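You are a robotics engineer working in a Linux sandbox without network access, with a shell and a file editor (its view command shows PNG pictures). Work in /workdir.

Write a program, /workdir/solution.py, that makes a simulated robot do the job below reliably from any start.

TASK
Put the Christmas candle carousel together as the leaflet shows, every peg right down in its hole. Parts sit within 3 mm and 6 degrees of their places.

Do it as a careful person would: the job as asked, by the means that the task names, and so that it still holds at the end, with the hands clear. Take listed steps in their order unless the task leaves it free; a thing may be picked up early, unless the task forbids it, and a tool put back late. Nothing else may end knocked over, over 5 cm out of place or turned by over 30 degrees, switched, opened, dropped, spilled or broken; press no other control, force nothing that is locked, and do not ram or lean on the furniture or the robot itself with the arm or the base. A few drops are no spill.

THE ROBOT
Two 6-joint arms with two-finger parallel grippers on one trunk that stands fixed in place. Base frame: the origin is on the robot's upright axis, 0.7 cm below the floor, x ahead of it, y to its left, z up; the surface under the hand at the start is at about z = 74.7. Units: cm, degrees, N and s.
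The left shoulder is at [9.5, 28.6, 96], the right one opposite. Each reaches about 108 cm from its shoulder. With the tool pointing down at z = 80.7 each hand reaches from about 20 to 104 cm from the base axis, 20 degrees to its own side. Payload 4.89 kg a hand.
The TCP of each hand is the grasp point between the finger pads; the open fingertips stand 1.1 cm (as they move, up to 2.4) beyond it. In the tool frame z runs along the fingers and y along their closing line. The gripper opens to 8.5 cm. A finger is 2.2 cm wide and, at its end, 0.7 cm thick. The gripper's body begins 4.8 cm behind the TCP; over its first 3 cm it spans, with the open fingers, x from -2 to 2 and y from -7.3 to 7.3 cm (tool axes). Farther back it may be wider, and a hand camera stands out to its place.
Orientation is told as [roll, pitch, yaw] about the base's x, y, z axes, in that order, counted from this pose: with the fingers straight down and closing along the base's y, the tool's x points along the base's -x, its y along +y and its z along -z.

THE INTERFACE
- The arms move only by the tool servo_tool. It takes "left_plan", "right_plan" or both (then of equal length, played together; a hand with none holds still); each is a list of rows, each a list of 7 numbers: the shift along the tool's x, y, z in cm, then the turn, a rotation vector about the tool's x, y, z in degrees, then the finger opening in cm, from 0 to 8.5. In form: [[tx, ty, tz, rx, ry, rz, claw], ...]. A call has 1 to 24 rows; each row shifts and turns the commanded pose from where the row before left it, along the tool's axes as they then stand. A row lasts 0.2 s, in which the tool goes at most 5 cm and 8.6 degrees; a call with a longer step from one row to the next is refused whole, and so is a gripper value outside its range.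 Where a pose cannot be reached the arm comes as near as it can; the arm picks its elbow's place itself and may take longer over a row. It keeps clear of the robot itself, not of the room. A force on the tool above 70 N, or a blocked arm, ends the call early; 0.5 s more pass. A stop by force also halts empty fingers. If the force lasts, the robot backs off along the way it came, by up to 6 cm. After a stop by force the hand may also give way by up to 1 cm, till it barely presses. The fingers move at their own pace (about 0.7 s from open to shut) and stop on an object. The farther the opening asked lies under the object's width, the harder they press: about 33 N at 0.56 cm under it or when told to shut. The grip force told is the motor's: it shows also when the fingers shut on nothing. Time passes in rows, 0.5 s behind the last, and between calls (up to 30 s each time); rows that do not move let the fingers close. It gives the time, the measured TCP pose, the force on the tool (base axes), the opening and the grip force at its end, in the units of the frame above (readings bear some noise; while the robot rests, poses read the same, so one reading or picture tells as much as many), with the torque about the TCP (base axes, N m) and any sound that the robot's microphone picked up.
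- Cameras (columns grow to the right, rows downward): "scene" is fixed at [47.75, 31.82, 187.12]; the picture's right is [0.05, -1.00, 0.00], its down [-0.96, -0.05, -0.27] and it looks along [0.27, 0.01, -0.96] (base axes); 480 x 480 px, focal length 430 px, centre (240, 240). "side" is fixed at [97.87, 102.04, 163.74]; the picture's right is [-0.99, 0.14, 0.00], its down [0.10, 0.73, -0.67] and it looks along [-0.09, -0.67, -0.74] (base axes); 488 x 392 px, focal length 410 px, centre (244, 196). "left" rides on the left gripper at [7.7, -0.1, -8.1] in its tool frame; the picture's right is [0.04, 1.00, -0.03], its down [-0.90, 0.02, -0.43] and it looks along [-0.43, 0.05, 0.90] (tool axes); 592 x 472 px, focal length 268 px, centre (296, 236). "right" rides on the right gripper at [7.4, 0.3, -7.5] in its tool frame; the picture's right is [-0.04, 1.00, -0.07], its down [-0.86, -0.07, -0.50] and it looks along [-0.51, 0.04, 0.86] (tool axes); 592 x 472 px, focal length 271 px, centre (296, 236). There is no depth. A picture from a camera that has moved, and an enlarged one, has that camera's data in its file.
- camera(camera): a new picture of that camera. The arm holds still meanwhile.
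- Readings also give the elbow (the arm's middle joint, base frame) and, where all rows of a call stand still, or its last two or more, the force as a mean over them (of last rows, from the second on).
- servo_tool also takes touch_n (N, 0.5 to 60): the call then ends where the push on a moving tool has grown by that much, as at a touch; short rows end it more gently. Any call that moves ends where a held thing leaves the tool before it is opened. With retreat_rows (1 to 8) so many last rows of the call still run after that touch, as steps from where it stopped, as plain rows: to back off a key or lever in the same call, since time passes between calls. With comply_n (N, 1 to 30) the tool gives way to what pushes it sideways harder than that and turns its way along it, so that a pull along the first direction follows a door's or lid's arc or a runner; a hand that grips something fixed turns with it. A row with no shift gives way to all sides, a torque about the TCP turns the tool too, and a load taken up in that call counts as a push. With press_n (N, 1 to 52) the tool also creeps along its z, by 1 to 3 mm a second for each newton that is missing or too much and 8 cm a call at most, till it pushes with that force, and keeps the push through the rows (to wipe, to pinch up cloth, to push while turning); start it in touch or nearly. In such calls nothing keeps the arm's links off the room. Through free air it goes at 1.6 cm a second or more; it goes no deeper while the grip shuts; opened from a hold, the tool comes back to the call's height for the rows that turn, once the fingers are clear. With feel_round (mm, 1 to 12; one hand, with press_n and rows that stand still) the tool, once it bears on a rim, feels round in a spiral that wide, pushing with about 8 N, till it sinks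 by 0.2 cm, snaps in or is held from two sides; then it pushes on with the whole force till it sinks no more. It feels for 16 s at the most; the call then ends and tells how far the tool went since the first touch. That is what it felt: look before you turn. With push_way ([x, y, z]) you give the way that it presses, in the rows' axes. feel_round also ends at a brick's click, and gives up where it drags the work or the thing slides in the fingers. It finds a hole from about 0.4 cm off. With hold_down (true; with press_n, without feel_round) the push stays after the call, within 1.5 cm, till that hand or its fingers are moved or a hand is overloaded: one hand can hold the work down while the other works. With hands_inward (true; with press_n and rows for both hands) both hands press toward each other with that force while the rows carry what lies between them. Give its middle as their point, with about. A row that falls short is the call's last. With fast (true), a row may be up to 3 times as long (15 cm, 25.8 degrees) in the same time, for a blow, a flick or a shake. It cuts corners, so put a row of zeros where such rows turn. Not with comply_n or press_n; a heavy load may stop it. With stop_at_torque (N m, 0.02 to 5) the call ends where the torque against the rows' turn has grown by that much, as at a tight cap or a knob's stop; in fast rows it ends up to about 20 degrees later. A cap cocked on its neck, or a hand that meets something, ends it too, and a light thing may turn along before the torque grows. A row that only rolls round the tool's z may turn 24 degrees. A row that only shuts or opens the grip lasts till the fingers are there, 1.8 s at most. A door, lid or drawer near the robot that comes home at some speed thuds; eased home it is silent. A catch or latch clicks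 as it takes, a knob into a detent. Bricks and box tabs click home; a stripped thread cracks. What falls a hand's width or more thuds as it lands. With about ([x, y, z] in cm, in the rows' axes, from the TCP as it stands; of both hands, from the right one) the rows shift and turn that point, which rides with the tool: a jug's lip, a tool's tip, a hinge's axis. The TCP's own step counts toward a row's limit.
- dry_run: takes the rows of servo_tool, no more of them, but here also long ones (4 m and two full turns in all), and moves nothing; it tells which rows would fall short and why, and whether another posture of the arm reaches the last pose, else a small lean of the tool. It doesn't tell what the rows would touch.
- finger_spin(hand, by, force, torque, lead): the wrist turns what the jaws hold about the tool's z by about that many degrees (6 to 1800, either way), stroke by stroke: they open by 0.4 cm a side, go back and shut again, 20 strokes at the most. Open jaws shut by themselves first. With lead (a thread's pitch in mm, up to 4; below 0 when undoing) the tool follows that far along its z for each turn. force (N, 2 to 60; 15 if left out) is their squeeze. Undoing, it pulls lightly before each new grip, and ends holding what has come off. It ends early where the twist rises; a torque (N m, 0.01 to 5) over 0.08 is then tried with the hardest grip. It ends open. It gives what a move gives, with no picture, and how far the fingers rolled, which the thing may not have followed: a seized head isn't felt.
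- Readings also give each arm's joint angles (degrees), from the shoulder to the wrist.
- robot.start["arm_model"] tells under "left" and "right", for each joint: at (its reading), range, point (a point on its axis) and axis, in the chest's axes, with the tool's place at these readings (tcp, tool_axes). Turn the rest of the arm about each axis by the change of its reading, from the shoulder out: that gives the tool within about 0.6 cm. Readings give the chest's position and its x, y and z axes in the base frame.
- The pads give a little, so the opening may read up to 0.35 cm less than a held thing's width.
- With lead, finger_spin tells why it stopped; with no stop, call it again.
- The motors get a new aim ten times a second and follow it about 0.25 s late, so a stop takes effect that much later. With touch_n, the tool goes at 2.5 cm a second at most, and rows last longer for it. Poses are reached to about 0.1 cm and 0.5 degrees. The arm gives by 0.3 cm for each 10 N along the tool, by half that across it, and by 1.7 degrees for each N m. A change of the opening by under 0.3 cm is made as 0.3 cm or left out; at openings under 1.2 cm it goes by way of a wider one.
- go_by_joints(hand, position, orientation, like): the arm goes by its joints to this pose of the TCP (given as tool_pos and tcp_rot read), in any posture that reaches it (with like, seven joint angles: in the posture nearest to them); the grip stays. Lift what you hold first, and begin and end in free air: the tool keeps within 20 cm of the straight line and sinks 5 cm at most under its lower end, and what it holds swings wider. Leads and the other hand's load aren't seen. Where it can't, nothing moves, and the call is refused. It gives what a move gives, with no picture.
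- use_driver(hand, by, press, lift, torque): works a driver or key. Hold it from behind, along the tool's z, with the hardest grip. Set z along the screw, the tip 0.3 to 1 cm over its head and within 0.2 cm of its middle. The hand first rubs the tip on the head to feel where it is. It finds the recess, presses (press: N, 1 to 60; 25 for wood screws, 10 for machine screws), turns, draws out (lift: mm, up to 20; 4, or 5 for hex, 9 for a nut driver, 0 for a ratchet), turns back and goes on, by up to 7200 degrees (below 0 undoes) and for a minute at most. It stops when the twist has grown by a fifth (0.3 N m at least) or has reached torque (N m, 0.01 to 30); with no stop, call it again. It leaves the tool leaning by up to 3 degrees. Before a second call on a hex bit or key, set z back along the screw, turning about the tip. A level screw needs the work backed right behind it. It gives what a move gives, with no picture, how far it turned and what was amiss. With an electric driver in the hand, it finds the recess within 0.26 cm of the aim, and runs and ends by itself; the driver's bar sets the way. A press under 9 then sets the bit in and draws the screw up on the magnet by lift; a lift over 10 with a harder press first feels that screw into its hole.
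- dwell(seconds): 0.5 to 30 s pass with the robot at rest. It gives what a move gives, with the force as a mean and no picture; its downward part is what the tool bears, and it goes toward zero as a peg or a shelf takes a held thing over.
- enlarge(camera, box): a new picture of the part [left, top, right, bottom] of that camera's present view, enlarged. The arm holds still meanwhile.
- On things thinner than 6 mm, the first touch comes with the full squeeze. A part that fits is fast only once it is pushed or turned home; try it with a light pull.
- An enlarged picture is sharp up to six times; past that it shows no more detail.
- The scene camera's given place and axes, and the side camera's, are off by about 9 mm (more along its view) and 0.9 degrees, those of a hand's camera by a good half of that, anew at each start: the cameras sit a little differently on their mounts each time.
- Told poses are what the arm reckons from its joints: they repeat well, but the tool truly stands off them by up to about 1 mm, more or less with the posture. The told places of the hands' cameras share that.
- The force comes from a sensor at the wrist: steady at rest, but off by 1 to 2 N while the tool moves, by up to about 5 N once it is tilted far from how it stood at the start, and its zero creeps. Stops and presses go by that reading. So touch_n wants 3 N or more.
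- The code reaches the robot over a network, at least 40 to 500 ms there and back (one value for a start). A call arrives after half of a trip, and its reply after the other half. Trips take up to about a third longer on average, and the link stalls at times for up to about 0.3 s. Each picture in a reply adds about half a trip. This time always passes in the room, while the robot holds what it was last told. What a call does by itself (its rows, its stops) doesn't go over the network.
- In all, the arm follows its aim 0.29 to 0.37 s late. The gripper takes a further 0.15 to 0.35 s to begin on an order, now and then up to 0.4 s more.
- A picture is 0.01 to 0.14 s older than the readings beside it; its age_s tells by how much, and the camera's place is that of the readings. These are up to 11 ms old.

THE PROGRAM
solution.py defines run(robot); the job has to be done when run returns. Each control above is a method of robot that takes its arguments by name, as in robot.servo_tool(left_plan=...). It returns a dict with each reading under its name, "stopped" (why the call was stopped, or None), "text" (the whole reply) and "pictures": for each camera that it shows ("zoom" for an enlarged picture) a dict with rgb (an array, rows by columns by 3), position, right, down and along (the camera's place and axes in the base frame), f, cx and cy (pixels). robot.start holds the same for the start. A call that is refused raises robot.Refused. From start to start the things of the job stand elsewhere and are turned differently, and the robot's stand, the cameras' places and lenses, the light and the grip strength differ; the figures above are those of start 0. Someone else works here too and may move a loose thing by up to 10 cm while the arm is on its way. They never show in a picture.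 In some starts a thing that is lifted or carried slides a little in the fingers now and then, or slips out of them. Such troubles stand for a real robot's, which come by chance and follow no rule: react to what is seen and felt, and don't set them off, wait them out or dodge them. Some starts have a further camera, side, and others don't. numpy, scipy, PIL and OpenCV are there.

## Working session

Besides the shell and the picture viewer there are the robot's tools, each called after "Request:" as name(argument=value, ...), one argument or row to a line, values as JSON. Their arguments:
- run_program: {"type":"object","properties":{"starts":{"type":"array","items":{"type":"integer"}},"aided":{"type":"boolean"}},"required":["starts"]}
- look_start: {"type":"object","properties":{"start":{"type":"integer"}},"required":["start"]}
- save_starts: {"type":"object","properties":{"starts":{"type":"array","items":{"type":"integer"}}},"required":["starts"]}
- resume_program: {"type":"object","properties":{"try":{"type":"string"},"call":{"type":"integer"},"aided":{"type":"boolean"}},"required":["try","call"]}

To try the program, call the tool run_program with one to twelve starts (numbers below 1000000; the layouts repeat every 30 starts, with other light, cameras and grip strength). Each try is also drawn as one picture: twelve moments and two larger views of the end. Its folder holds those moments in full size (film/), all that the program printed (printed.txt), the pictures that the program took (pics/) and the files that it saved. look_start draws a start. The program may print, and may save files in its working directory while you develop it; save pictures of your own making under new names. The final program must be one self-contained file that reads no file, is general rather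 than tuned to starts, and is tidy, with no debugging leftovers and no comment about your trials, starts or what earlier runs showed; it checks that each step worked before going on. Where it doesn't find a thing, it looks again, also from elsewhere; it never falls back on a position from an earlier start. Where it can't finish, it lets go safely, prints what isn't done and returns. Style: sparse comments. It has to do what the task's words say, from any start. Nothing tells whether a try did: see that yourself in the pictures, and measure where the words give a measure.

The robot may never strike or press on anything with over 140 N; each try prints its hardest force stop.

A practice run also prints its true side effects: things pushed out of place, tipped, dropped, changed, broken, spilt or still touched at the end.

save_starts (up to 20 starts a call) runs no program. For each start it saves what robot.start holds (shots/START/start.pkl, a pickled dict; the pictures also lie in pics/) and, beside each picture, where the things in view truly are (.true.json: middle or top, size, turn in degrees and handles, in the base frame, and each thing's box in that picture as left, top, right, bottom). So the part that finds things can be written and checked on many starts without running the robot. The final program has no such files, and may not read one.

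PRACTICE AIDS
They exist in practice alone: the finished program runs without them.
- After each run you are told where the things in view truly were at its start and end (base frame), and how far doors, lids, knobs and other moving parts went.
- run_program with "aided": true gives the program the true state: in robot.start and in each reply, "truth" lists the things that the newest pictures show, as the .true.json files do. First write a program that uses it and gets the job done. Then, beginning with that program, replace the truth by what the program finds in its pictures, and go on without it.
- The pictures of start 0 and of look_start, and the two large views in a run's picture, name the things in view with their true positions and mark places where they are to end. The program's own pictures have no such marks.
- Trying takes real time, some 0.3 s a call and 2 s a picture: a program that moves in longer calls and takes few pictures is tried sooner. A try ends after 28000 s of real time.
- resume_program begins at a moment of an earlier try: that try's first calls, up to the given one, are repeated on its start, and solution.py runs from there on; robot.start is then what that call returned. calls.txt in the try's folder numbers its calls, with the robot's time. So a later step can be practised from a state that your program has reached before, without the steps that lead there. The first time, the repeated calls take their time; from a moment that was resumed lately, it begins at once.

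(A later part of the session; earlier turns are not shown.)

```bash
cd /workdir && cat src/h_job.py
```

```text
# ---------------------------------------------------------------- the job

PARKED = pose((36, 66, 108), DOWNWARD)
LOOKOUT, WATCHED = np.array([38.0, -34.0, 107.0]), np.array([68.0, 18.0, 88.0])
# Survey views in the mat's frame: the point looked at, the eye, and the hand's turn.
SURVEY = (((15, -4, 0), (8, 26, 42), -88), ((-25, -4, 0), (-20, 24, 42), -88), ((-25, -4, 0), (-48, 4, 44), -28),
          ((18, 0, 0), (-12, -4, 42), -48), ((-22, 0, 0), (-6, -6, 46), -158))
# Views round the base, for finding the camera's error: bearing, distance, height, and the hand's turn.
CIRCUIT = ((90, 19, 33, -90), (180, 6, 34, -150), (180, 26, 31, 0), (-130, 20, 34, 100))
# For a change of grip: how far up each part the right hand's fingers come, and its width there.
FEET = {"turntable": (0.85, 0.93), "pillar": (2.1, 1.5), "tree": (0.82, 0.76), "holder": (0.82, 0.76), "candle": (2, 1.34)}
HOPS = [np.zeros(3), *heading(np.array([0, 180, 60, 240, 120, 300])) * 0.22]
PATIENCE = 6


def around(point, radius):
    return point + grid([-radius, radius], [-radius, radius], [0])


class Job:
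    def __init__(self, robot):
        self.arm, self.helper = Arm(robot, "left"), Arm(robot, "right")
        self.wrist = Camera(robot, "left", self.arm)
        self.observer = Camera(robot, "right", self.helper, 0.06)
        self.scene = Camera(robot, "scene", doubt=0.06)
        ahead = unit(WATCHED - LOOKOUT)
        right = unit(np.cross(UP, ahead))
        self.lookout = pose(LOOKOUT, np.c_[right, np.cross(ahead, right), ahead]) @ inverse(self.observer.mount)
        self.bench, self.top, self.bad_spots = None, None, []

    def terrain(self, *without):
        return Terrain([t for t in self.bench.things + [self.helper.hand] if t not in without], self.bench.floor)

    def look_from(self, target, eye, yaw, terrain):
        """Takes the hand's camera as near to the eye point as is free and within reach."""
        for _ in range(80):
            R = swing(-UP, target - eye) @ turn(UP * yaw) @ DOWNWARD @ turn([0, 12, 0])
            goal = pose(eye - R @ self.wrist.mount[:3, 3], R)
            angles, spare, _ = self.arm.posture(goal)
            if spare < 1:
                eye = eye - heading(angles[0])
            elif abs(angles[3]) > 160:
                yaw -= 10 * np.sign(angles[3])
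            elif terrain.gaps(self.arm.body(goal[None], 8.5))[0, -1] < 2:
                eye = eye + UP
            else:
                return self.arm.travel(goal, terrain, 8.5)
        raise Setback("there is no free point of view")

    def overviews(self, terrain, each=lambda: None):
        """Views of the whole table from the hand's camera, never twice from quite the same places."""
        mat, views = self.bench.mat.T, []
        for target, eye, yaw in SURVEY:
            self.look_from(apply(mat, target), apply(mat, eye + RANDOM.uniform(-3, 3, 3) * [1, 1, 0]), yaw + bearing(mat[:3, 0]), terrain)
            views.append(self.wrist.shoot(zoom=2))
            each()
        return views

    def work_area(self):
        return apply(self.bench.mat.T, grid([-58, 50], [-28, 24], [-1, 14]))

    def get_acquainted(self):
        """Finds everything for the first time and corrects the three cameras by the base's holes."""
        guess = 77.5
        self.helper.go(self.lookout)
        self.arm.travel(PARKED, Terrain([], guess + 16))
        self.wrist.error = self.scene.error = self.observer.error = np.eye(4)
        top = self.scene.shoot(zoom=3)
        holes = find_holes(top, guess)
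        if holes is None:
            raise Setback("the base is not found")
        rough = self.bench = Bench(*board_guess(top, holes, guess))
        rough.find_mat([top])
        rough.find_leaflet([top])
        above_all = Terrain(rough.fixtures + [self.helper.hand], guess + (17 if rough.leaflet else 25))
        middle, close_ups = rough.base.T[:3, 3], []

        def close_up():
            close_ups.append(self.wrist.shoot(apply(rough.base.T, around(0, 10.5))))

        views = self.overviews(above_all, close_up)
        outward = bearing(middle - self.arm.shoulder)
        for way, distance, height, yaw in CIRCUIT:
            self.look_from(middle, middle + heading(outward + way) * distance + UP * height, outward + yaw, above_all)
            close_up()
        self.wrist.error, board, scale = calibrate(close_ups, rough.base.T, rough.scale)
        bench = self.bench = Bench(board, scale)
        drift = levelled(board) @ inverse(rough.base.T)
        views = [view.moved(view.T @ self.wrist.error) for view in views]
        bench.mat = Thing(bench.shapes["mat"], drift @ rough.mat.T)
        fit(bench.mat, views, [bench.base], (1.5, 1, 0.6, 0.35, 0.2), (2, 2, 1, 0, 0, 5))
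        views.append(realigned(top.moved(drift @ top.T), joined(bench.fixtures)))
        bench.find_leaflet(views)
        side = self.observer.shoot(self.work_area(), 3)
        views.append(realigned(side, joined([bench.mat, bench.base])))
        bench.find_parts(views)
        everything = joined(bench.things)
        for camera, raw, view in ((self.scene, top, views[-2]), (self.observer, side, views[-1])):
            camera.error = inverse(raw.T) @ aligned(view, everything).T
        self.top = views[-2]

    def survey(self):
        bench = self.bench
        self.arm.travel(PARKED, self.terrain())
        self.top = self.scene.shoot(self.work_area(), 3)
        views = [self.top, self.observer.shoot(self.work_area(), 3)]
        views += self.overviews(Terrain(bench.things + [self.helper.hand], bench.floor + 22))
        bench.find_base(views)
        bench.find_parts(views)

    # ------------------------------------------------------------ taking a part and putting it down

    def find_grip(self, part, target=None, without=()):
        """The grip that suits the part and its target, if any, and the pose of the part that it refers to; or None."""
        source = part.T, self.terrain(part, *without)
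        return best_moves(self.arm, part.shape, [source], [target or source])[1].get((0, 0))

    def plan_grip(self, part, target):
        move = self.find_grip(part, target)
        if not move:
            raise Setback(f"the {part.kind} can't be gripped as it lies")
        grip, part.T = move
        return grip

    def examine(self, part, tool):
        """Finds the part anew from the side of the fingers that are to take it; gives the views."""
        arm, bench = self.arm, self.bench
        aside = unit(tool[:3, 1] * [1, 1, 0])
        aside *= 1 if aside @ (arm.shoulder - part.centre) > 0 else -1
        eye = part.centre + (0.55 * aside + 0.83 * UP) * (22 + part.shape.radius)
        self.look_from(part.centre, eye, arm.posture(tool)[0] @ [1, 0, 0, 1], self.terrain())
        everything = np.vstack([t.points for t in [bench.carousel] + bench.loose])
        views = [self.wrist.shoot(np.vstack([part.points, around(part.centre, 9)])), self.observer.shoot(everything)]
        fit(part, views, bench.things + [arm.hand, self.helper.hand])
        if not self.helper.held and not bench.fresh:
            bench.check(views, arm.hand)
        bench.fresh = False
        if part.support < 0.3:
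            raise Setback(f"the {part.kind} does not lie as expected")
        return views

    def take(self, part, target=None):
        """Looks at the part twice and grips it."""
        arm, bench = self.arm, self.bench
        grip = self.plan_grip(part, target)
        views = self.examine(part, part.T @ grip.T)
        grip = self.plan_grip(part, target)
        goal = part.T @ grip.T
        hover = min(part.points[:, 2].max() - apply(goal, gripper(round(grip.width * 10)).points)[:, 2].min(), 5) + 1
        arm.travel(shifted(goal, UP * hover), self.terrain(), grip.width + ROOM_TO_TAKE)
        views.append(self.wrist.shoot(np.vstack([part.points, around(part.centre, 4)])))
        others = [t for t in bench.things if t is not part] + [self.helper.hand]
        fit(part, views, others)
        twin = Thing(part.shape, part.T)
        fit(twin, views[-1:], others, (0.25,), (0.1, 0.1, 0.1, 1, 1, 1))
        if twin.shown > 0.15 and twin.support < 0.25:
            raise Setback(f"the {part.kind} is no longer where it was")
        goal = part.T @ grip.T
        arm.creep(shifted(goal, UP * (hover - 0.4)))
        grip.cost += 1.5
        if arm.creep(goal, 0.5, touch_n=6):
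            if arm.tool[2, 3] > goal[2, 3] + 0.4:
                raise Setback("the fingers met something")
            arm.creep(shifted(arm.tool, UP * 0.15))
        arm.seize(part, grip.width)
        grip.cost -= 1.5
        bench.loose.remove(part)

    def set_down(self, arm, avoid=()):
        """Puts the held part on a free spot the way it lay before, or else back where it was."""
        part = Thing(arm.held.shape, arm.origin)
        foot = np.r_[part.centre[:2], part.points[:, 2].min()]
        spots, room = self.bench.free_spots(self.top, [*avoid, *self.bad_spots])
        room -= span(part.points - foot).max()
        worth = np.minimum(room, 5) - 0.2 * np.maximum(abs(span(spots - self.arm.shoulder) - 68), 12)
        worth += 0.25 * np.minimum(span(spots - self.lookout[:3, 3]), 24)
        best = np.argsort(-worth - 100 * (room > 0.5))[:min((room > 0.5).sum(), 1200):40]
        poses = [pose(spot) @ spun(a) @ shifted(part.T, -foot) for spot in spots[best] for a in range(0, 360, 45)]
        terrain = Terrain(self.bench.things + [a.hand for a in (self.arm, self.helper) if a is not arm], self.bench.floor)
        goal = easiest(arm, terrain, shifted(np.reshape(poses, (-1, 4, 4)), UP * 0.1), ROOM_TO_TAKE)
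        part.T = part.T if goal is None else goal
        self.bad_spots.append(part)
        arm.travel(shifted(part.T @ inverse(arm.held.T), UP * 2), terrain)
        arm.creep(shifted(arm.tool, -UP * 3), 0.3, touch_n=4)
        self.bad_spots.pop()
        self.bench.loose.append(arm.let_go())

    def park(self, part, avoid=()):
        former = Thing(part.shape, part.T)
        self.take(part)
        if part.kind == "holder" and part.axis[2] < -0.6:
            self.arm.origin = pose(part.T[:3, 3], turn([0, 100, 0]) @ turn(UP * 180 * (self.arm.held.T[2, 0] < 0)))
        self.set_down(self.arm, [former, *avoid])

    def make_room(self, part):
        """Shifts a part that can't be put in from where it lies, or else a neighbour that is in the way."""
        near = sorted(self.bench.loose, key=lambda other: norm(other.points - part.centre).min())
        for other in [part] + (near[:4] if self.find_grip(part, without=near[:4]) else []):
            if self.find_grip(other):
                return self.park(other)
        raise Setback(f"the {part.kind} can't be gripped")

    def find_held(self, views, others):
        """Finds the held part in the fingers anew, also if it has slid."""
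        arm, others = self.arm, others + [self.arm.hand]
        part, steady = arm.load, arm.load
        slides = [offset(part.T @ pose(part.shape.centre), nudged(arm.tool, step) @ arm.held.T @ pose(part.shape.centre))
                  for step in grid([0, -0.6, 0.6], [0], [0, 0.7, -0.7], [0], [0, -10, 10], [0])]
        refit(part, views, others, slides, 0.6, play=(0.5, 0.1, 0.5, 0.7, 10, 1) if part.kind in ROUND else FREE)
        fit(steady, views, others, (0.25, 0.2), (0.1, 0.1, 0.1, 0.5, 0.7, 0.5))
        if steady.support > part.support - 0.12 and norm(steady.centre - arm.load.centre) < 0.2:
            part = steady
        if part.support < 0.2:
            raise Setback(f"the {part.kind} is not seen in the fingers")
        arm.held.T = inverse(arm.tool) @ part.T

    # ------------------------------------------------------------ changing the grip

    def station(self, kind, back):
        """Where a part is held for a change of grip, and the right hand that far back from holding it."""
        shoulder = self.helper.shoulder * [1, 1, 0]
        way = bearing(apply(self.bench.mat.T, (-28, 3, 0)) - shoulder)
        reach, width = np.multiply(FEET[kind], self.bench.scale)
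        place = pose(shoulder + heading(way) * 79 + UP * (self.bench.floor + 32), Arm.attitude(way, 109, 0, 0))
        return place, Thing(gripper(round((width + ROOM_TO_TAKE) * 10)), place @ pose(UP * (reach - fingertip(width) - back)))

    def station_site(self, kind):
        place, hand = self.station(kind, 1.5)
        return place, Terrain(self.bench.things + [hand], self.bench.floor)

    def regrip(self, target):
        """Gives the held part to the right hand, foot first, and takes it back in a way that suits the target."""
        arm, helper, kind = self.arm, self.helper, self.arm.held.kind
        place, terrain = self.station_site(kind)
        place = easiest(arm, terrain, alike(arm.held.shape, place), ROOM_TO_LEAVE)
        if place is None:
            raise Setback(f"the {kind} can't be handed over as it is held")
        width, way = FEET[kind][1] * self.bench.scale, self.station(kind, 0)[0][:3, 2]
        arm.travel(shifted(place @ inverse(arm.held.T), way * 10), self.terrain())
        helper.claw = width + ROOM_TO_TAKE
        helper.go(self.station(kind, 8)[1].T, self.station(kind, 4)[1].T)
        arm.go(place @ inverse(arm.held.T))
        shown = np.vstack([arm.load.points, around(arm.load.centre, 5)])
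        self.find_held([self.wrist.shoot(shown), self.observer.shoot(shown)], [helper.hand])
        arm.creep(place @ inverse(arm.held.T))
        if helper.creep(self.station(kind, 0)[1].T, 0.4, touch_n=5):
            helper.creep(shifted(helper.tool, -way * 0.2))
        helper.seize(arm.load, width, 0.6)
        helper.origin = pose(place[:3, 3], DOWNWARD)
        part = arm.let_go()
        self.bench.loose.append(part)
        self.take(part, target)
        helper.let_go()
        self.recall_helper()

    def recall_helper(self):
        helper = self.helper
        if norm(offset(helper.aim, self.lookout)) > 0.1:
            helper.go(helper.aim @ pose(-UP * (8 if helper.aim[2, 2] > -0.9 else 20)), self.lookout)

    # ------------------------------------------------------------ putting a part in

    def measure(self, seat):
        """Finds the carousel and the held part anew."""
        arm, bench = self.arm, self.bench
        carousel, part = bench.carousel, arm.load
        shown = np.vstack([part.points, around(apply(bench.base.T, seat[:3, 3] * [1, 1, 0]), 7)])
        near, side = self.wrist.shoot(shown), self.observer.shoot(shown)
        fit(carousel, [near], bench.loose + [part], play=(0.3, 0.3, 0.04, 0, 0, 1))
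        if carousel.shown > 0.03 and carousel.support < 0.3:
            return bench.find_base([self.observer.shoot(self.work_area(), 3), self.wrist.shoot()], [part, arm.hand])
        bench.base.T = carousel.T
        side = aligned(side, carousel, bench.loose + [part, arm.hand], reaches=(0.4, 0.2), play=(0.15, 0.15, 0.15, 0, 0, 0))
        self.find_held([near, side], bench.loose + [carousel])

    def tool_over(self, seat, shift):
        return self.bench.base.T @ shifted(seat, shift) @ inverse(self.arm.held.T)

    def line_up(self, seat, height):
        """Brings the held part to that height over its seat; gives the seat as turned to suit the hand, or None."""
        arm, base = self.arm, self.bench.base
        for _ in range(5):
            terrain = self.terrain()
            turned = easiest(arm, terrain, alike(arm.held.shape, shifted(base.T @ seat, UP * 0.15)), ROOM_TO_LEAVE)
            if turned is None:
                break
            turned = inverse(base.T) @ shifted(turned, -UP * 0.15)
            arm.travel(self.tool_over(turned, UP * height), terrain)
            self.measure(seat)
            miss = offset(arm.tool, self.tool_over(turned, UP * height))
            if norm(miss[:3]) < 0.6 and norm(miss[3:]) < 5:
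                return turned
        return None

    def press_in(self, seat, depth, hops):
        """Lowers the held part till it stops, at each hop in turn; tells whether it went right down."""
        arm = self.arm

        def lower(hop, force):
            arm.creep(self.tool_over(seat, hop - UP * (0.3 + 0.03 * force)), 0.25, touch_n=force)
            return (inverse(self.bench.base.T) @ arm.load.T)[2, 3] - seat[2, 3]

        left = depth
        for hop in hops:
            arm.creep(self.tool_over(seat, hop + UP * (left + 0.4)))
            left = lower(hop, 6)
            if 0.2 < left < min(depth, 1.3) - 0.4:
                left = lower(hop, 20)
            if left < 0.25:
                return True
        return False

    def put_in(self, place):
        arm, bench, kind = self.arm, self.bench, place[0]
        seat, depth = bench.seat(place), STEPS[kind][2] * bench.scale
        for hops in (HOPS[:1], HOPS, HOPS):
            turned = self.line_up(seat, depth + 1.3)
            if turned is None and kind in FEET:
                self.regrip((bench.base.T @ seat, self.terrain()))
            elif turned is None:
                break
            elif self.press_in(turned, depth, hops):
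                bench.seated[place] = turned
                return arm.let_go()
            else:
                arm.creep(self.tool_over(turned, UP * (depth + 1.3)))
        raise Setback(f"the {kind} does not go in")

    def add_part(self):
        """Puts in a part of the first open step, so that the hard parts keep the easy places."""
        bench = self.bench
        kind = bench.open_places[0][0]
        strays = [part for part in bench.loose if bench.on_base(part)]
        parts = [part for part in strays or bench.loose if part.kind == kind]
        if len(parts) < len(strays):
            return self.park(max(strays, key=lambda part: part.centre[2]))
        if not parts:
            raise Setback(f"a {kind} is not found")
        places, terrain = [place for place in bench.open_places if place[0] == kind], self.terrain(*strays)
        targets = [(bench.base.T @ bench.seat(place), terrain) for place in places]
        station = [self.station_site(kind)] if kind in FEET else []
        costs = best_moves(self.arm, bench.shapes[kind], [(p.T, self.terrain(p)) for p in parts] + station, targets + station)[0]
        direct = costs[:len(parts), :len(places)]
        costs = np.minimum(direct, costs[:-1, -1:] + costs[-1:, :-1]) if station else direct
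        pairs = [pair for pair in zip(*linear_sum_assignment(np.minimum(costs, 100))) if np.isfinite(costs[pair])]
        if not pairs:
            return self.make_room(parts[RANDOM.integers(len(parts))])
        i, j = min(pairs, key=lambda pair: costs[pair] - 0.1 * norm(targets[pair[1]][0][:3, 3] - self.arm.shoulder))
        if costs[i, j] < direct[i, j]:
            self.take(parts[i], station[0])
            self.regrip(targets[j])
        else:
            self.take(parts[i], targets[j])
        self.put_in(places[j])

    # ------------------------------------------------------------ bringing the base within reach

    def misplacement(self, T):
        """How far the holes of a base at that pose lie beyond easy reach and beyond the mat."""
        holes = apply(T, PATTERN * self.bench.scale)
        far = span(holes - self.arm.shoulder).max() - 86.5
        overhang = abs(apply(inverse(self.bench.mat.T), holes)[:, 1]).max() - 12 * self.bench.scale
        return np.hypot(max(far, 0), max(overhang, 0))

    def pushing_pose(self, side, terrain):
        """The best pose for the open fingers behind the base's edge that lies along -x of that frame, or None."""
        fingertips = gripper(85).pieces[0].points
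        poses = []
        for half_turn, lean, gap, depth in grid([0, 180], range(-55, 56, 5), [1, 1.8], [1.1, 0.55]):
            R = turn([0, lean, 0]) @ turn(UP * half_turn) @ DOWNWARD
            corners = fingertips[fingertips[:, 2] > 0] @ R.T
            poses.append(side @ pose([-9.47 * self.bench.scale - gap - corners[:, 0].max(), 0, -depth - corners[:, 2].min()], R))
        for options in (poses[::2], poses[1::2]):
            cost, k = best_pose(self.arm, terrain, np.array(options), Grip(np.eye(4), 8.5, 0, 0), 0)
            if np.isfinite(cost):
                return options[k]
        return None

    def move_base(self):
        """Pushes the base by one edge, if that brings it to a clearly better place; tells whether it did anything."""
        arm, bench, base = self.arm, self.bench, self.bench.base
        rise = UP * (bench.mat.T[2, 3] + 1.92 * bench.scale - base.T[2, 3])
        mat, fixed = Terrain([bench.mat], bench.floor), self.terrain(*bench.loose)
        least, plan = self.misplacement(base.T) - 1.3, None
        for side in [base.T @ spun(a) for a in range(0, 360, 90) if least > 0]:
            tool = self.pushing_pose(side, fixed)
            for distance in range(1, 18 if tool is not None else 0):
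                there = shifted(levelled(side), rise) @ pose([distance, 0, 0])
                if mat.gaps(apply(there, base.shape.skin))[1] < -0.3:
                    break
                if self.misplacement(there) + 0.05 * distance < least:
                    least, plan = self.misplacement(there) + 0.05 * distance, (side, tool, distance, there)
        if not plan:
            return False
        side, tool, distance, there = plan
        lane = Thing(Shape("lane", [("red", grid([-8, distance + 11.5], [-10.3, 10.3], [0, 1]))]), levelled(side))
        body = arm.body(tool[None], 8.5)[0]
        for part in bench.loose:
            if Terrain([lane], 0).height(part.points).any() or Terrain([part], 0).gaps(body)[2] < 0.3:
                self.park(part, [lane, Thing(gripper(85), tool)])
                return True
        fingers = apply(inverse(side) @ tool, gripper(85).skin)
        slack = -8.93 * bench.scale - fingers[fingers[:, 2] < 0, 0].max()
        end = there @ pose([slack, 0, 0]) @ inverse(side) @ tool
        arm.travel(shifted(tool, UP * 2.5), self.terrain(), 8.5)
        if arm.creep(tool, 0.5, touch_n=6) or arm.creep(pose(end[:3, 3], tool[:3, :3]), 0.5, touch_n=18):
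            raise Setback("the base can't be pushed")
        arm.creep(shifted(arm.tool, -there[:3, 0]))
        base.T = there @ inverse(side) @ base.T
        self.survey()
        return True

    # ------------------------------------------------------------ the whole

    def free_hands(self):
        if self.helper.held and self.arm.held:
            self.helper.let_go()
        if self.helper.held:
            self.bench.loose.pop()
            self.arm.travel(PARKED, self.terrain())
            self.set_down(self.helper)
        self.recall_helper()
        if self.arm.held:
            self.set_down(self.arm)

    def advance(self):
        """Looks at everything, then builds on till the roof is due or all is in; tells whether all was seen done."""
        if self.top:
            self.free_hands()
            self.survey()
        else:
            self.get_acquainted()
        bench = self.bench
        if not bench.open_places:
            return True
        for _ in range(8):
            if not self.move_base():
                break
        progress = [len(bench.seated)]
        while progress.count(progress[-1]) < 5:
            self.add_part()
            progress.append(len(bench.seated))
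            if not bench.open_places or bench.open_places[0][0] == "roof":
                break
        return False


def run(robot):
    job, done = Job(robot), False
    record, patience = 0, PATIENCE
    while patience and not done:
        try:
            done = job.advance()
        except (Setback, robot.Refused) as setback:
            print("Looking again:", setback)
        seated = len(job.bench.seated) if job.top else 0
        record, patience = max(record, seated), PATIENCE if seated > record else patience - 1
    try:
        if job.top:
            job.free_hands()
            job.arm.travel(PARKED, job.terrain())
    except (Setback, robot.Refused) as setback:
        print("The hands are not clear:", setback)
    missing = [kind for kind, _ in (job.bench.open_places if job.top else PLACES)]
    print("The carousel is complete." if done else "Not done: " + (", ".join(missing) or "the last check"))
```

```bash
cd /workdir && cat src/c_view.py src/d_fit.py
```

```text
# ---------------------------------------------------------------- pictures

class View:
    """A picture with its camera's pose; pixel centres lie at whole coordinates."""

    def __init__(self, rgb, T, f, centre, valid, doubt=0.04):
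        self.rgb, self.T, self.f, self.centre = rgb, T, f, np.asarray(centre, float)
        self.size = np.array(rgb.shape[1::-1])
        self.valid, self.doubt = valid, doubt

    @property
    def eye(self):
        return self.T[:3, 3]

    def moved(self, T):
        return View(self.rgb, T, self.f, self.centre, self.valid, self.doubt)

    def project(self, points):
        q = (points - self.eye) @ self.T[:3, :3]
        return q[..., :2] / np.maximum(q[..., 2:], 0.5) * self.f + self.centre

    def ground(self, pixels, z):
        d = (np.asarray(pixels, float) - self.centre) / self.f
        d = d @ self.T[:3, :2].T + self.T[:3, 2]
        return self.eye + d * (z - self.eye[2]) / np.minimum(d[..., 2:], -1e-3)

    def pixels(self, points):
        return np.clip(self.project(points) + 0.5, 0, self.size - 1).astype(int).T

    def look_up(self, image, points):
        u, v = self.pixels(points)
        return image[v, u]

    def sample(self, points):
        return cv2.remap(self.rgb, self.project(points).astype(np.float32), None, cv2.INTER_LINEAR)

    def in_strips(self, work):
        """Eight maps of the picture, made strip by strip to spare memory."""
        maps = np.empty((8, *self.rgb.shape[:2]), np.uint8)
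        for row in range(0, len(self.rgb), 128):
            maps[:, row:row + 128] = np.array(work(self.rgb[max(row - 8, 0):row + 136]))[:, min(row, 8):][:, :128]
        return maps

    @cached_property
    def colours(self):
        return self.in_strips(colour_maps)

    @cached_property
    def edges(self):
        return self.in_strips(edge_maps)


def tones(rgb):
    return np.sqrt(rgb.astype(np.float32) + 10) * 23


def hues(rgb):
    return cv2.cvtColor(rgb.astype(np.float32) / 255, cv2.COLOR_RGB2HSV)


def colour_maps(rgb):
    """For each colour, how well each pixel has it."""
    hsv = hues(cv2.blur(rgb, (2, 2)))
    return [(likeness(hsv, i) * 255).astype(np.uint8) for i in range(len(COLOURS))]


def edge_maps(rgb):
    """For eight directions, how near each pixel lies to a clear edge across that direction."""
    smooth = cv2.GaussianBlur(tones(rgb), (0, 0), 0.7)
    dx, dy = (cv2.Sobel(smooth, -1, *order, scale=1 / 8) for order in ((1, 0), (0, 1)))
    xx, yy, xy = (cv2.transform(a * b, np.ones((1, 3))) for a, b in ((dx, dx), (dy, dy), (dx, dy)))
    maps = []
    for a in np.arange(8) * np.pi / 4:
        along = ((xx - yy) * float(np.cos(a)) + xy * float(2 * np.sin(a))) / (xx + yy + 70)
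        sharp = (np.maximum(along, 0) ** 2 * 255).astype(np.uint8)
        maps.append(sum(cv2.dilate(sharp, np.ones((k, k))) // 4 for k in (1, 3, 5, 9)))
    return maps


def likeness(hsv, colour):
    """From 1, where the pixels have the colour of that number, to 0."""
    limits = np.array(list(COLOURS.values()), np.float32)[colour]
    off = abs(hsv - limits[..., :3])
    hue = np.minimum(off[..., 0], 360 - off[..., 0])
    excess = np.maximum((hue - limits[..., 3]) / 100, np.maximum(off[..., 1] - limits[..., 4], off[..., 2] - limits[..., 5]))
    return np.clip(1 - excess / 0.11, 0, 1)


def camera_pose(picture):
    axes = np.array([picture["right"], picture["down"], picture["along"]]).T
    return pose(picture["position"], Rotation.from_matrix(axes).as_matrix())


class Camera:
    def __init__(self, robot, name, arm=None, doubt=0.04):
        self.robot, self.name, self.arm, self.doubt = robot, name, arm, doubt
        picture = robot.start["pictures"][name]
        self.lens = View(picture["rgb"], camera_pose(picture), picture["f"], (picture["cx"], picture["cy"]), None)
        self.mount = inverse(arm.tool) @ self.lens.T if arm else None
        self.error = np.eye(4)

    def shoot(self, points=None, zoom=None):
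        """A view that holds the points: one enlarged picture or, at a given zoom, as many as it takes."""
        size = self.lens.size
        low, high = 0 * size, size
        if points is not None:
            T = self.arm.tool @ self.mount if self.arm else self.lens.T
            pixels = np.clip(self.lens.moved(T @ self.error).project(points), 0, size)
            low, high = pixels.min(0), pixels.max(0)
        tile = np.ceil(size / (zoom or min(6, (size / np.maximum(high - low, 1)).min())))
        count = np.maximum(np.ceil((high - low) / tile - 0.1), 1)
        first = np.clip(np.round((low + high - count * tile) / 2), 0, np.maximum(size - count * tile, 0))
        tiles = [self.robot.enlarge(camera=self.name, box=[int(v) for v in (*corner, *(corner + tile))])["pictures"]["zoom"]
                 for corner in np.minimum(first + grid(*map(np.arange, count)) * tile, size - tile)]
        centres = np.array([(t["cx"], t["cy"]) for t in tiles])
        corners = np.round(centres.max(0) - centres).astype(int)
        height, width = tiles[0]["rgb"].shape[:2]
        rgb = np.zeros((corners[:, 1].max() + height, corners[:, 0].max() + width, 3), np.uint8)
        for t, (x, y) in zip(tiles, corners):
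            rgb[y:y + height, x:x + width] = t["rgb"]
        valid = np.pad(np.ones(np.subtract(rgb.shape[:2], 6), np.uint8), 3)
        view = View(rgb, camera_pose(tiles[-1]) @ self.error, tiles[0]["f"], centres.max(0) - 0.5, valid, self.doubt)
        if self.arm:
            self.arm.tool = camera_pose(tiles[-1]) @ inverse(self.mount)
            for piece in self.arm.hand.shape.pieces[:7]:
                ring = cv2.convexHull(np.int32(view.project(apply(self.arm.tool, piece.points))))
                cv2.fillConvexPoly(valid, ring, 0)
                cv2.polylines(valid, [ring], True, 0, int(view.f / 60))
        return view


def dark_spots(view, z):
    """Centres of the small dark spots that lie on something bright."""
    reach = int(view.f / (view.eye[2] - z) * 0.8) * 2 + 3
    grey = cv2.GaussianBlur(view.rgb[..., 1].astype(np.float32), (0, 0), 0.7)
    around = cv2.morphologyEx(grey, cv2.MORPH_CLOSE, np.ones((reach, reach)))
    ratio = grey / (around + 1)
    labels, _ = ndimage.label((ratio < 0.62) & (around > 70))
    spots = []
    for i, (rows, columns) in enumerate(ndimage.find_objects(labels), 1):
        box = np.s_[max(rows.start - 2, 0):rows.stop + 2, max(columns.start - 2, 0):columns.stop + 2]
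        if 5 < min(labels[box].shape) and max(labels[box].shape) < reach + 6:
            weight = np.clip(0.75 - ratio[box], 0, 0.25) * ndimage.binary_dilation(labels[box] == i)
            spots.append(np.add(ndimage.center_of_mass(weight), (box[0].start, box[1].start))[::-1])
    return np.reshape(spots, (-1, 2))


def find_holes(view, z):
    """Pixels of the base's holes in the order of PATTERN (NaN where unseen), or None."""
    spots = dark_spots(view, z)
    flat = view.ground(spots, z) @ [1, 1j, 0]
    pattern = PATTERN @ [1, 1j, 0]
    best, found = 8.0, None
    for i, j in np.argwhere(abs(abs(flat[:, None] - flat) / abs(pattern[5]) - 1) < 0.2):
        spin = (flat[j] - flat[i]) / pattern[5]
        gaps = abs((flat[i] + spin * pattern)[:, None] - flat)
        score = np.clip(1 - gaps.min(1) ** 2 / 1.5, 0, 1).sum()
        if score > best:
            best, found = score, np.where(gaps.min(1)[:, None] < 1, spots[gaps.argmin(1)], np.nan)
    return found


def board_guess(view, holes, z):
    """Level pose and scale of the base from its holes in one view."""
    seen = ~np.isnan(holes[:, 0])
    spin, middle = np.polyfit(PATTERN[seen] @ [1, 1j, 0], view.ground(holes[seen], z) @ [1, 1j, 0], 1)
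    return pose([middle.real, middle.imag, z], turn(UP * np.angle(spin, deg=True))), abs(spin)


def hole_sighting(view, board):
    """Holes seen in the view: their places on a base that lies about as given, and their pixels."""
    holes = find_holes(view, board[2, 3])
    if holes is None:
        return None
    seen = ~np.isnan(holes[:, 0])
    quarter = np.round(offset(board, board_guess(view, holes, board[2, 3])[0])[5] / 90)
    return PATTERN[seen] @ turn(UP * 90 * quarter).T, holes[seen]


def calibrate(views, board, scale):
    """Finds the error of a hand camera's mount, and the base's pose and scale, from views of its holes."""
    seen = [(v, *s) for v in views for s in [hole_sighting(v, board)] if s]
    if len(seen) < 4:
        raise Setback("the base's holes are not seen well enough")

    def misses(x):
        T, slips = nudged(board, x[6:12]), x[13:].reshape(-1, 6)
        pixels = [(v.moved(nudged(v.T, x[:6] + slip)).project(apply(T, P * x[12])) - q).ravel() / 0.3
                  for (v, P, q), slip in zip(seen, slips)]
        return np.concatenate([*pixels, (slips / 0.04).ravel(), x[:6] / 0.8])

    x = least_squares(misses, np.r_[np.zeros(12), scale, np.zeros(6 * len(seen))], loss="soft_l1", f_scale=2, max_nfev=60).x
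    return nudged(np.eye(4), x[:6]), nudged(board, x[6:12]), x[12]


# ---------------------------------------------------------------- fitting shapes to pictures

FREE = (2, 2, 2, 25, 25, 25)
FLAT = (2, 2, 0.04, 0, 0, 5)


def edge_offsets(view, points, normals, colours, reach):
    """How far outward of each outline point the picture's edge lies, and how clear that edge is."""
    pixel = max(norm(points - view.eye).mean() / view.f, 0.03)
    step = max(pixel / 2, reach / 20)
    steps = np.arange(-int(reach / step) - 6, int(reach / step) + 7) * step
    lines = points[:, None] + steps[:, None] * normals[:, None]
    slope = norm(ndimage.gaussian_filter1d(tones(view.sample(lines)), 1.6, axis=1, order=1)) * 2
    inner = likeness(hues(cv2.blur(view.sample(lines - (pixel + 0.06) * normals[:, None]), (3, 1))), colours[:, None])
    peak = (slope >= np.roll(slope, 1, 1)) & (slope > np.roll(slope, -1, 1)) & (abs(steps) <= reach)
    merit = peak * slope / (slope + 25) * (0.3 + 0.7 * inner) * (1 - 0.6 * (steps / reach) ** 2)
    rows, best = np.arange(len(points)), merit[:, 1:-1].argmax(1) + 1
    before, at, after = (slope[rows, best + i] for i in (-1, 0, 1))
    offsets = steps[best] + step * np.clip((after - before) / (4 * at - 2 * (before + after) + 1e-6), -0.5, 0.5)
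    return offsets, peak[rows, best] * at ** 2 / (at ** 2 + 30) * (0.3 + 0.7 * inner[rows, best])


def fit(thing, views, others=(), reaches=(0.6, 0.35, 0.2), play=FREE):
    """Moves the thing, by about play in its own axes, till its outline lies on the views' edges; gives a mark.

    Notes on the thing how many outlines' worth of it show, and the share of that which the edges support.
    """
    start, stiffness = thing.T, 1 / (np.square(play) + 1e-9)
    for reach in reaches:
        rows = [np.zeros((0, 11))]
        for view in views:
            points, normals, colours = thing.outline(view.eye, 0.2)
            shown = view.look_up(view.valid, points) > 0
            for other in others:
                if other is not thing:
                    shown[shown] = ~other.hides(view.eye, points[shown])
            if shown.sum() > 4:
                points, normals = points[shown], normals[shown]
                offsets, clear = edge_offsets(view, points, normals, colours[shown], reach)
                blur = np.hypot(view.doubt, norm(points - view.eye) / view.f / 2)
                points, normals = apply(inverse(thing.T), points), normals @ thing.T[:3, :3]
                rows.append(np.c_[normals, np.radians(np.cross(points, normals)), offsets, clear, blur,
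                                  clear / blur ** 2 / (1 + len(points) / 40), np.full(len(points), 1 / len(shown))])
        rows = np.vstack(rows)
        slopes, (offsets, clear, blur, weights, share) = rows[:, :6], rows[:, 6:].T
        misses, pull = offsets, stiffness * offset(thing.T, start)
        for width in np.geomspace(reach, reach / 4, 6):
            weighted = slopes.T * weights / (1 + (misses / np.maximum(width, blur)) ** 2) ** 2
            step = np.linalg.solve(weighted @ slopes + np.diag(stiffness), weighted @ offsets + pull)
            misses = offsets - slopes @ step
        thing.T = nudged(thing.T, step * [1, 1, 1, 1, 1, thing.kind not in ROUND])
    thing.shown = share.sum()
    thing.support = (share * clear * np.exp(-(misses / blur / 2) ** 2)).sum() / (thing.shown + 1e-3)
    return thing.mark


def refit(thing, views, others, steps, enough=1.0, **options):
    """Fits the thing from each of several steps away, and keeps the best."""
    tried = []
    for step in steps:
        tried.append(Thing(thing.shape, nudged(thing.T @ pose(thing.shape.centre), step) @ pose(-thing.shape.centre)))
        fit(tried[-1], views, [other for other in others if other is not thing], **options)
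        if tried[-1].support > enough:
            break
    best = max(tried, key=lambda t: t.mark)
    thing.T, thing.shown, thing.support = best.T, best.shown, best.support
    return thing.mark


def aligned(view, group, others=(), **options):
    """The view with its camera moved so that it agrees with a thing whose pose is known."""
    twin = Thing(group.shape, group.T)
    fit(twin, [view], others, **options)
    return view.moved(group.T @ inverse(twin.T) @ view.T)


def realigned(view, group):
    """As aligned, for a camera that may be a few centimetres and degrees off."""
    points, normals, _ = group.outline(view.eye, 0.6)
    shown = view.look_up(view.valid, points) > 0
    points, normals = points[shown], normals[shown]
    directions = np.round(bearing(view.project(points + 0.1 * normals) - view.project(points)) / 22.5).astype(int) % 8
    pivot, best = pose(points.mean(0), view.T[:3, :3]), view.T

    def agreement(T):
        u, v = view.moved(T).pixels(points)
        return view.edges[directions, v, u].mean()

    for spread in (1.4, 1, 0.7, 0.5, 0.3, 0.15):
        steps = RANDOM.normal(0, spread, (1000, 6)) * [1, 1, 0.7, 0.4, 0.4, 0.5]
        best = max([best] + [nudged(pivot, step) @ inverse(pivot) @ best for step in steps], key=agreement)
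    return aligned(view.moved(best), group)


def rate(shape, guesses, views):
    """A quick mark, from 0 to 1, for each of many guesses: a centre, a z axis and a y axis."""
    points, normals, colours = shape.templates
    both = np.concatenate([points, points - 0.2 * normals], 1) - shape.centre
    both = np.concatenate([both, np.ones_like(both[..., :1])], 2).astype(np.float32).transpose(0, 2, 1)
    normals, count = normals.astype(np.float32).transpose(0, 2, 1), points.shape[1]
    total, seen = np.zeros(len(guesses)), np.full(len(guesses), 0.5)
    for view in views:
        inside = np.flatnonzero(view.look_up(view.valid, guesses[:, 0]))
        lens = np.array([[view.f, 0, view.centre[0] + 0.5], [0, view.f, view.centre[1] + 0.5], [0, 0, 1]]) @ view.T[:3, :3].T
        for i in np.array_split(inside, len(inside) // 1500 + 1):
            centre, axis, side = guesses[i].transpose(1, 0, 2)
            k = np.zeros(len(i), int)
            if shape.kind in ROUND:
                side = unit(np.cross(axis, view.eye - centre) + 1e-7)
                k = np.round(angle(axis, view.eye - centre) / 5).astype(int)
            P = (lens @ np.stack([np.cross(side, axis), side, axis, centre - view.eye], 2)).astype(np.float32)
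            q = P @ both[k]
            x, y = (np.clip(q[:, j] / np.maximum(q[:, 2], 1), 0, float(view.size[j] - 1)).astype(np.int32) for j in (0, 1))
            n = (P[:, :2, :3] - P[:, :2, 3:] / P[:, 2:, 3:] * P[:, 2:, :3]) @ normals[k]
            direction = (np.arctan2(n[:, 1], n[:, 0]) * np.float32(8 / np.pi) + np.float32(8.5)).astype(np.int32) & 7
            at, area = y * int(view.size[0]) + x, int(view.size.prod())
            edge = view.edges.take(direction * area + at[:, :count]).astype(np.float32)
            colour = view.colours.take(colours[k] * area + at[:, count:]).astype(np.float32)
            total[i] += ((edge + 40) * (colour + 50)).mean(1) / (295 * 305)
            seen[i] += 1
    return total / seen


def squared_up(centres, axes, sides):
    axes = unit(axes)
    return np.stack([centres, axes, unit(np.cross(axes, np.cross(sides, axes)))], -2)


def climb(shape, guesses, views, count, level):
    """Climbs from the best guesses to the best marks; gives up to count things, each lying otherwise."""
    def distinct(most):
        order = np.argsort(-marks)[:5000]
        ends, picked = np.c_[guesses[order, 0], guesses[order, 1] * shape.radius], []
        while len(order) and len(picked) < most:
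            picked.append(order[0])
            apart = norm(ends - ends[0]) > 1
            order, ends = order[apart], ends[apart]
        return guesses[picked]

    marks = rate(shape, guesses, views)
    guesses = distinct(16 * count)
    for spread in (0.5, 0.4, 0.3, 0.22, 0.15, 0.1):
        noise = RANDOM.normal(0, spread, (32, *guesses.shape)) / [[1], [shape.radius], [shape.radius]]
        noise[0] = 0
        if level:
            noise[..., 1, :] = noise[..., 2] = 0
        trials = squared_up(*np.moveaxis(guesses + noise, 2, 0))
        marks = rate(shape, trials.reshape(-1, 3, 3), views).reshape(32, -1)
        guesses, marks = trials[marks.argmax(0), np.arange(len(guesses))], marks.max(0)
    return [Thing(shape, pose(c, np.c_[np.cross(y, z), y, z]) @ pose(-shape.centre)) for c, z, y in distinct(count)]


def level_guesses(centres, bearings):
    return np.stack([centres, np.broadcast_to(UP, centres.shape), heading(bearings + 90)], 1)


def colour_guesses(shape, colour, views, space, levels, tries):
    """Guesses that rest on one of the levels, upright or not, with the pieces of that colour where the views show it."""
    seen = np.array([view.look_up(view.valid, space) for view in views])
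    votes = sum(s * (v.look_up(v.colours[COLOUR_NAMES.index(colour)], space) / 255) for s, v in zip(seen, views))
    spots = space[votes > 0.45 * np.maximum(seen.sum(0), 1.5)]
    corners = np.vstack([piece.points for piece in shape.pieces if piece.colour == colour])
    anchor = RANDOM.choice(corners[:, 2], (3, tries)).mean(0)[:, None] - shape.centre[2]
    axes = unit(RANDOM.normal(0, 1, (tries, 3)) * [1, 1, 0.5] + UP * RANDOM.choice([0, 0, 2, 1e3, 1e3], (tries, 1)))
    centres = RANDOM.choice(spots if len(spots) else space, tries) + RANDOM.normal(0, 0.3, (tries, 3)) - axes * anchor
    tilts = np.arange(0, 181, 5)
    depths = [((shape.centre - shape.points) @ turn([0, a, 0])[2]).max() for a in tilts]
    centres[:, 2] = RANDOM.choice(levels, tries) + np.interp(angle(axes, UP), tilts, depths)
    return squared_up(centres, axes, RANDOM.normal(0, 1, (tries, 3)))


def search(shape, guesses, views, known, floor, count=1, play=FREE):
    """Finds up to count things of the shape that lie on or near the floor, beside the known ones."""
    def possible(thing, slack):
        return -slack < thing.points[:, 2].min() - floor < 4 + slack and not any(t.overlaps(thing) for t in known + found)

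    found, options = [], climb(shape, guesses, views, 6 + 5 * count, play is FLAT)
    if shape.kind in ("holder", "candle"):
        options += [Thing(shape, t.T @ shape.flip) for t in options]
    for _ in range(count):
        options = [t for t in options if possible(t, 2)]
        marks = [fit(t, views, known + found, (0.2,) if found else (0.6, 0.35, 0.2), play)
                 * possible(t, 0.7) * (0.8 if t.axis[2] < -0.6 and t.kind != "pillar" else 1) for t in options]
        if not options or max(marks) < (0.33 if len(views) > 1 else 0.15):
            break
        found.append(options.pop(np.argmax(marks)))
    return found
```

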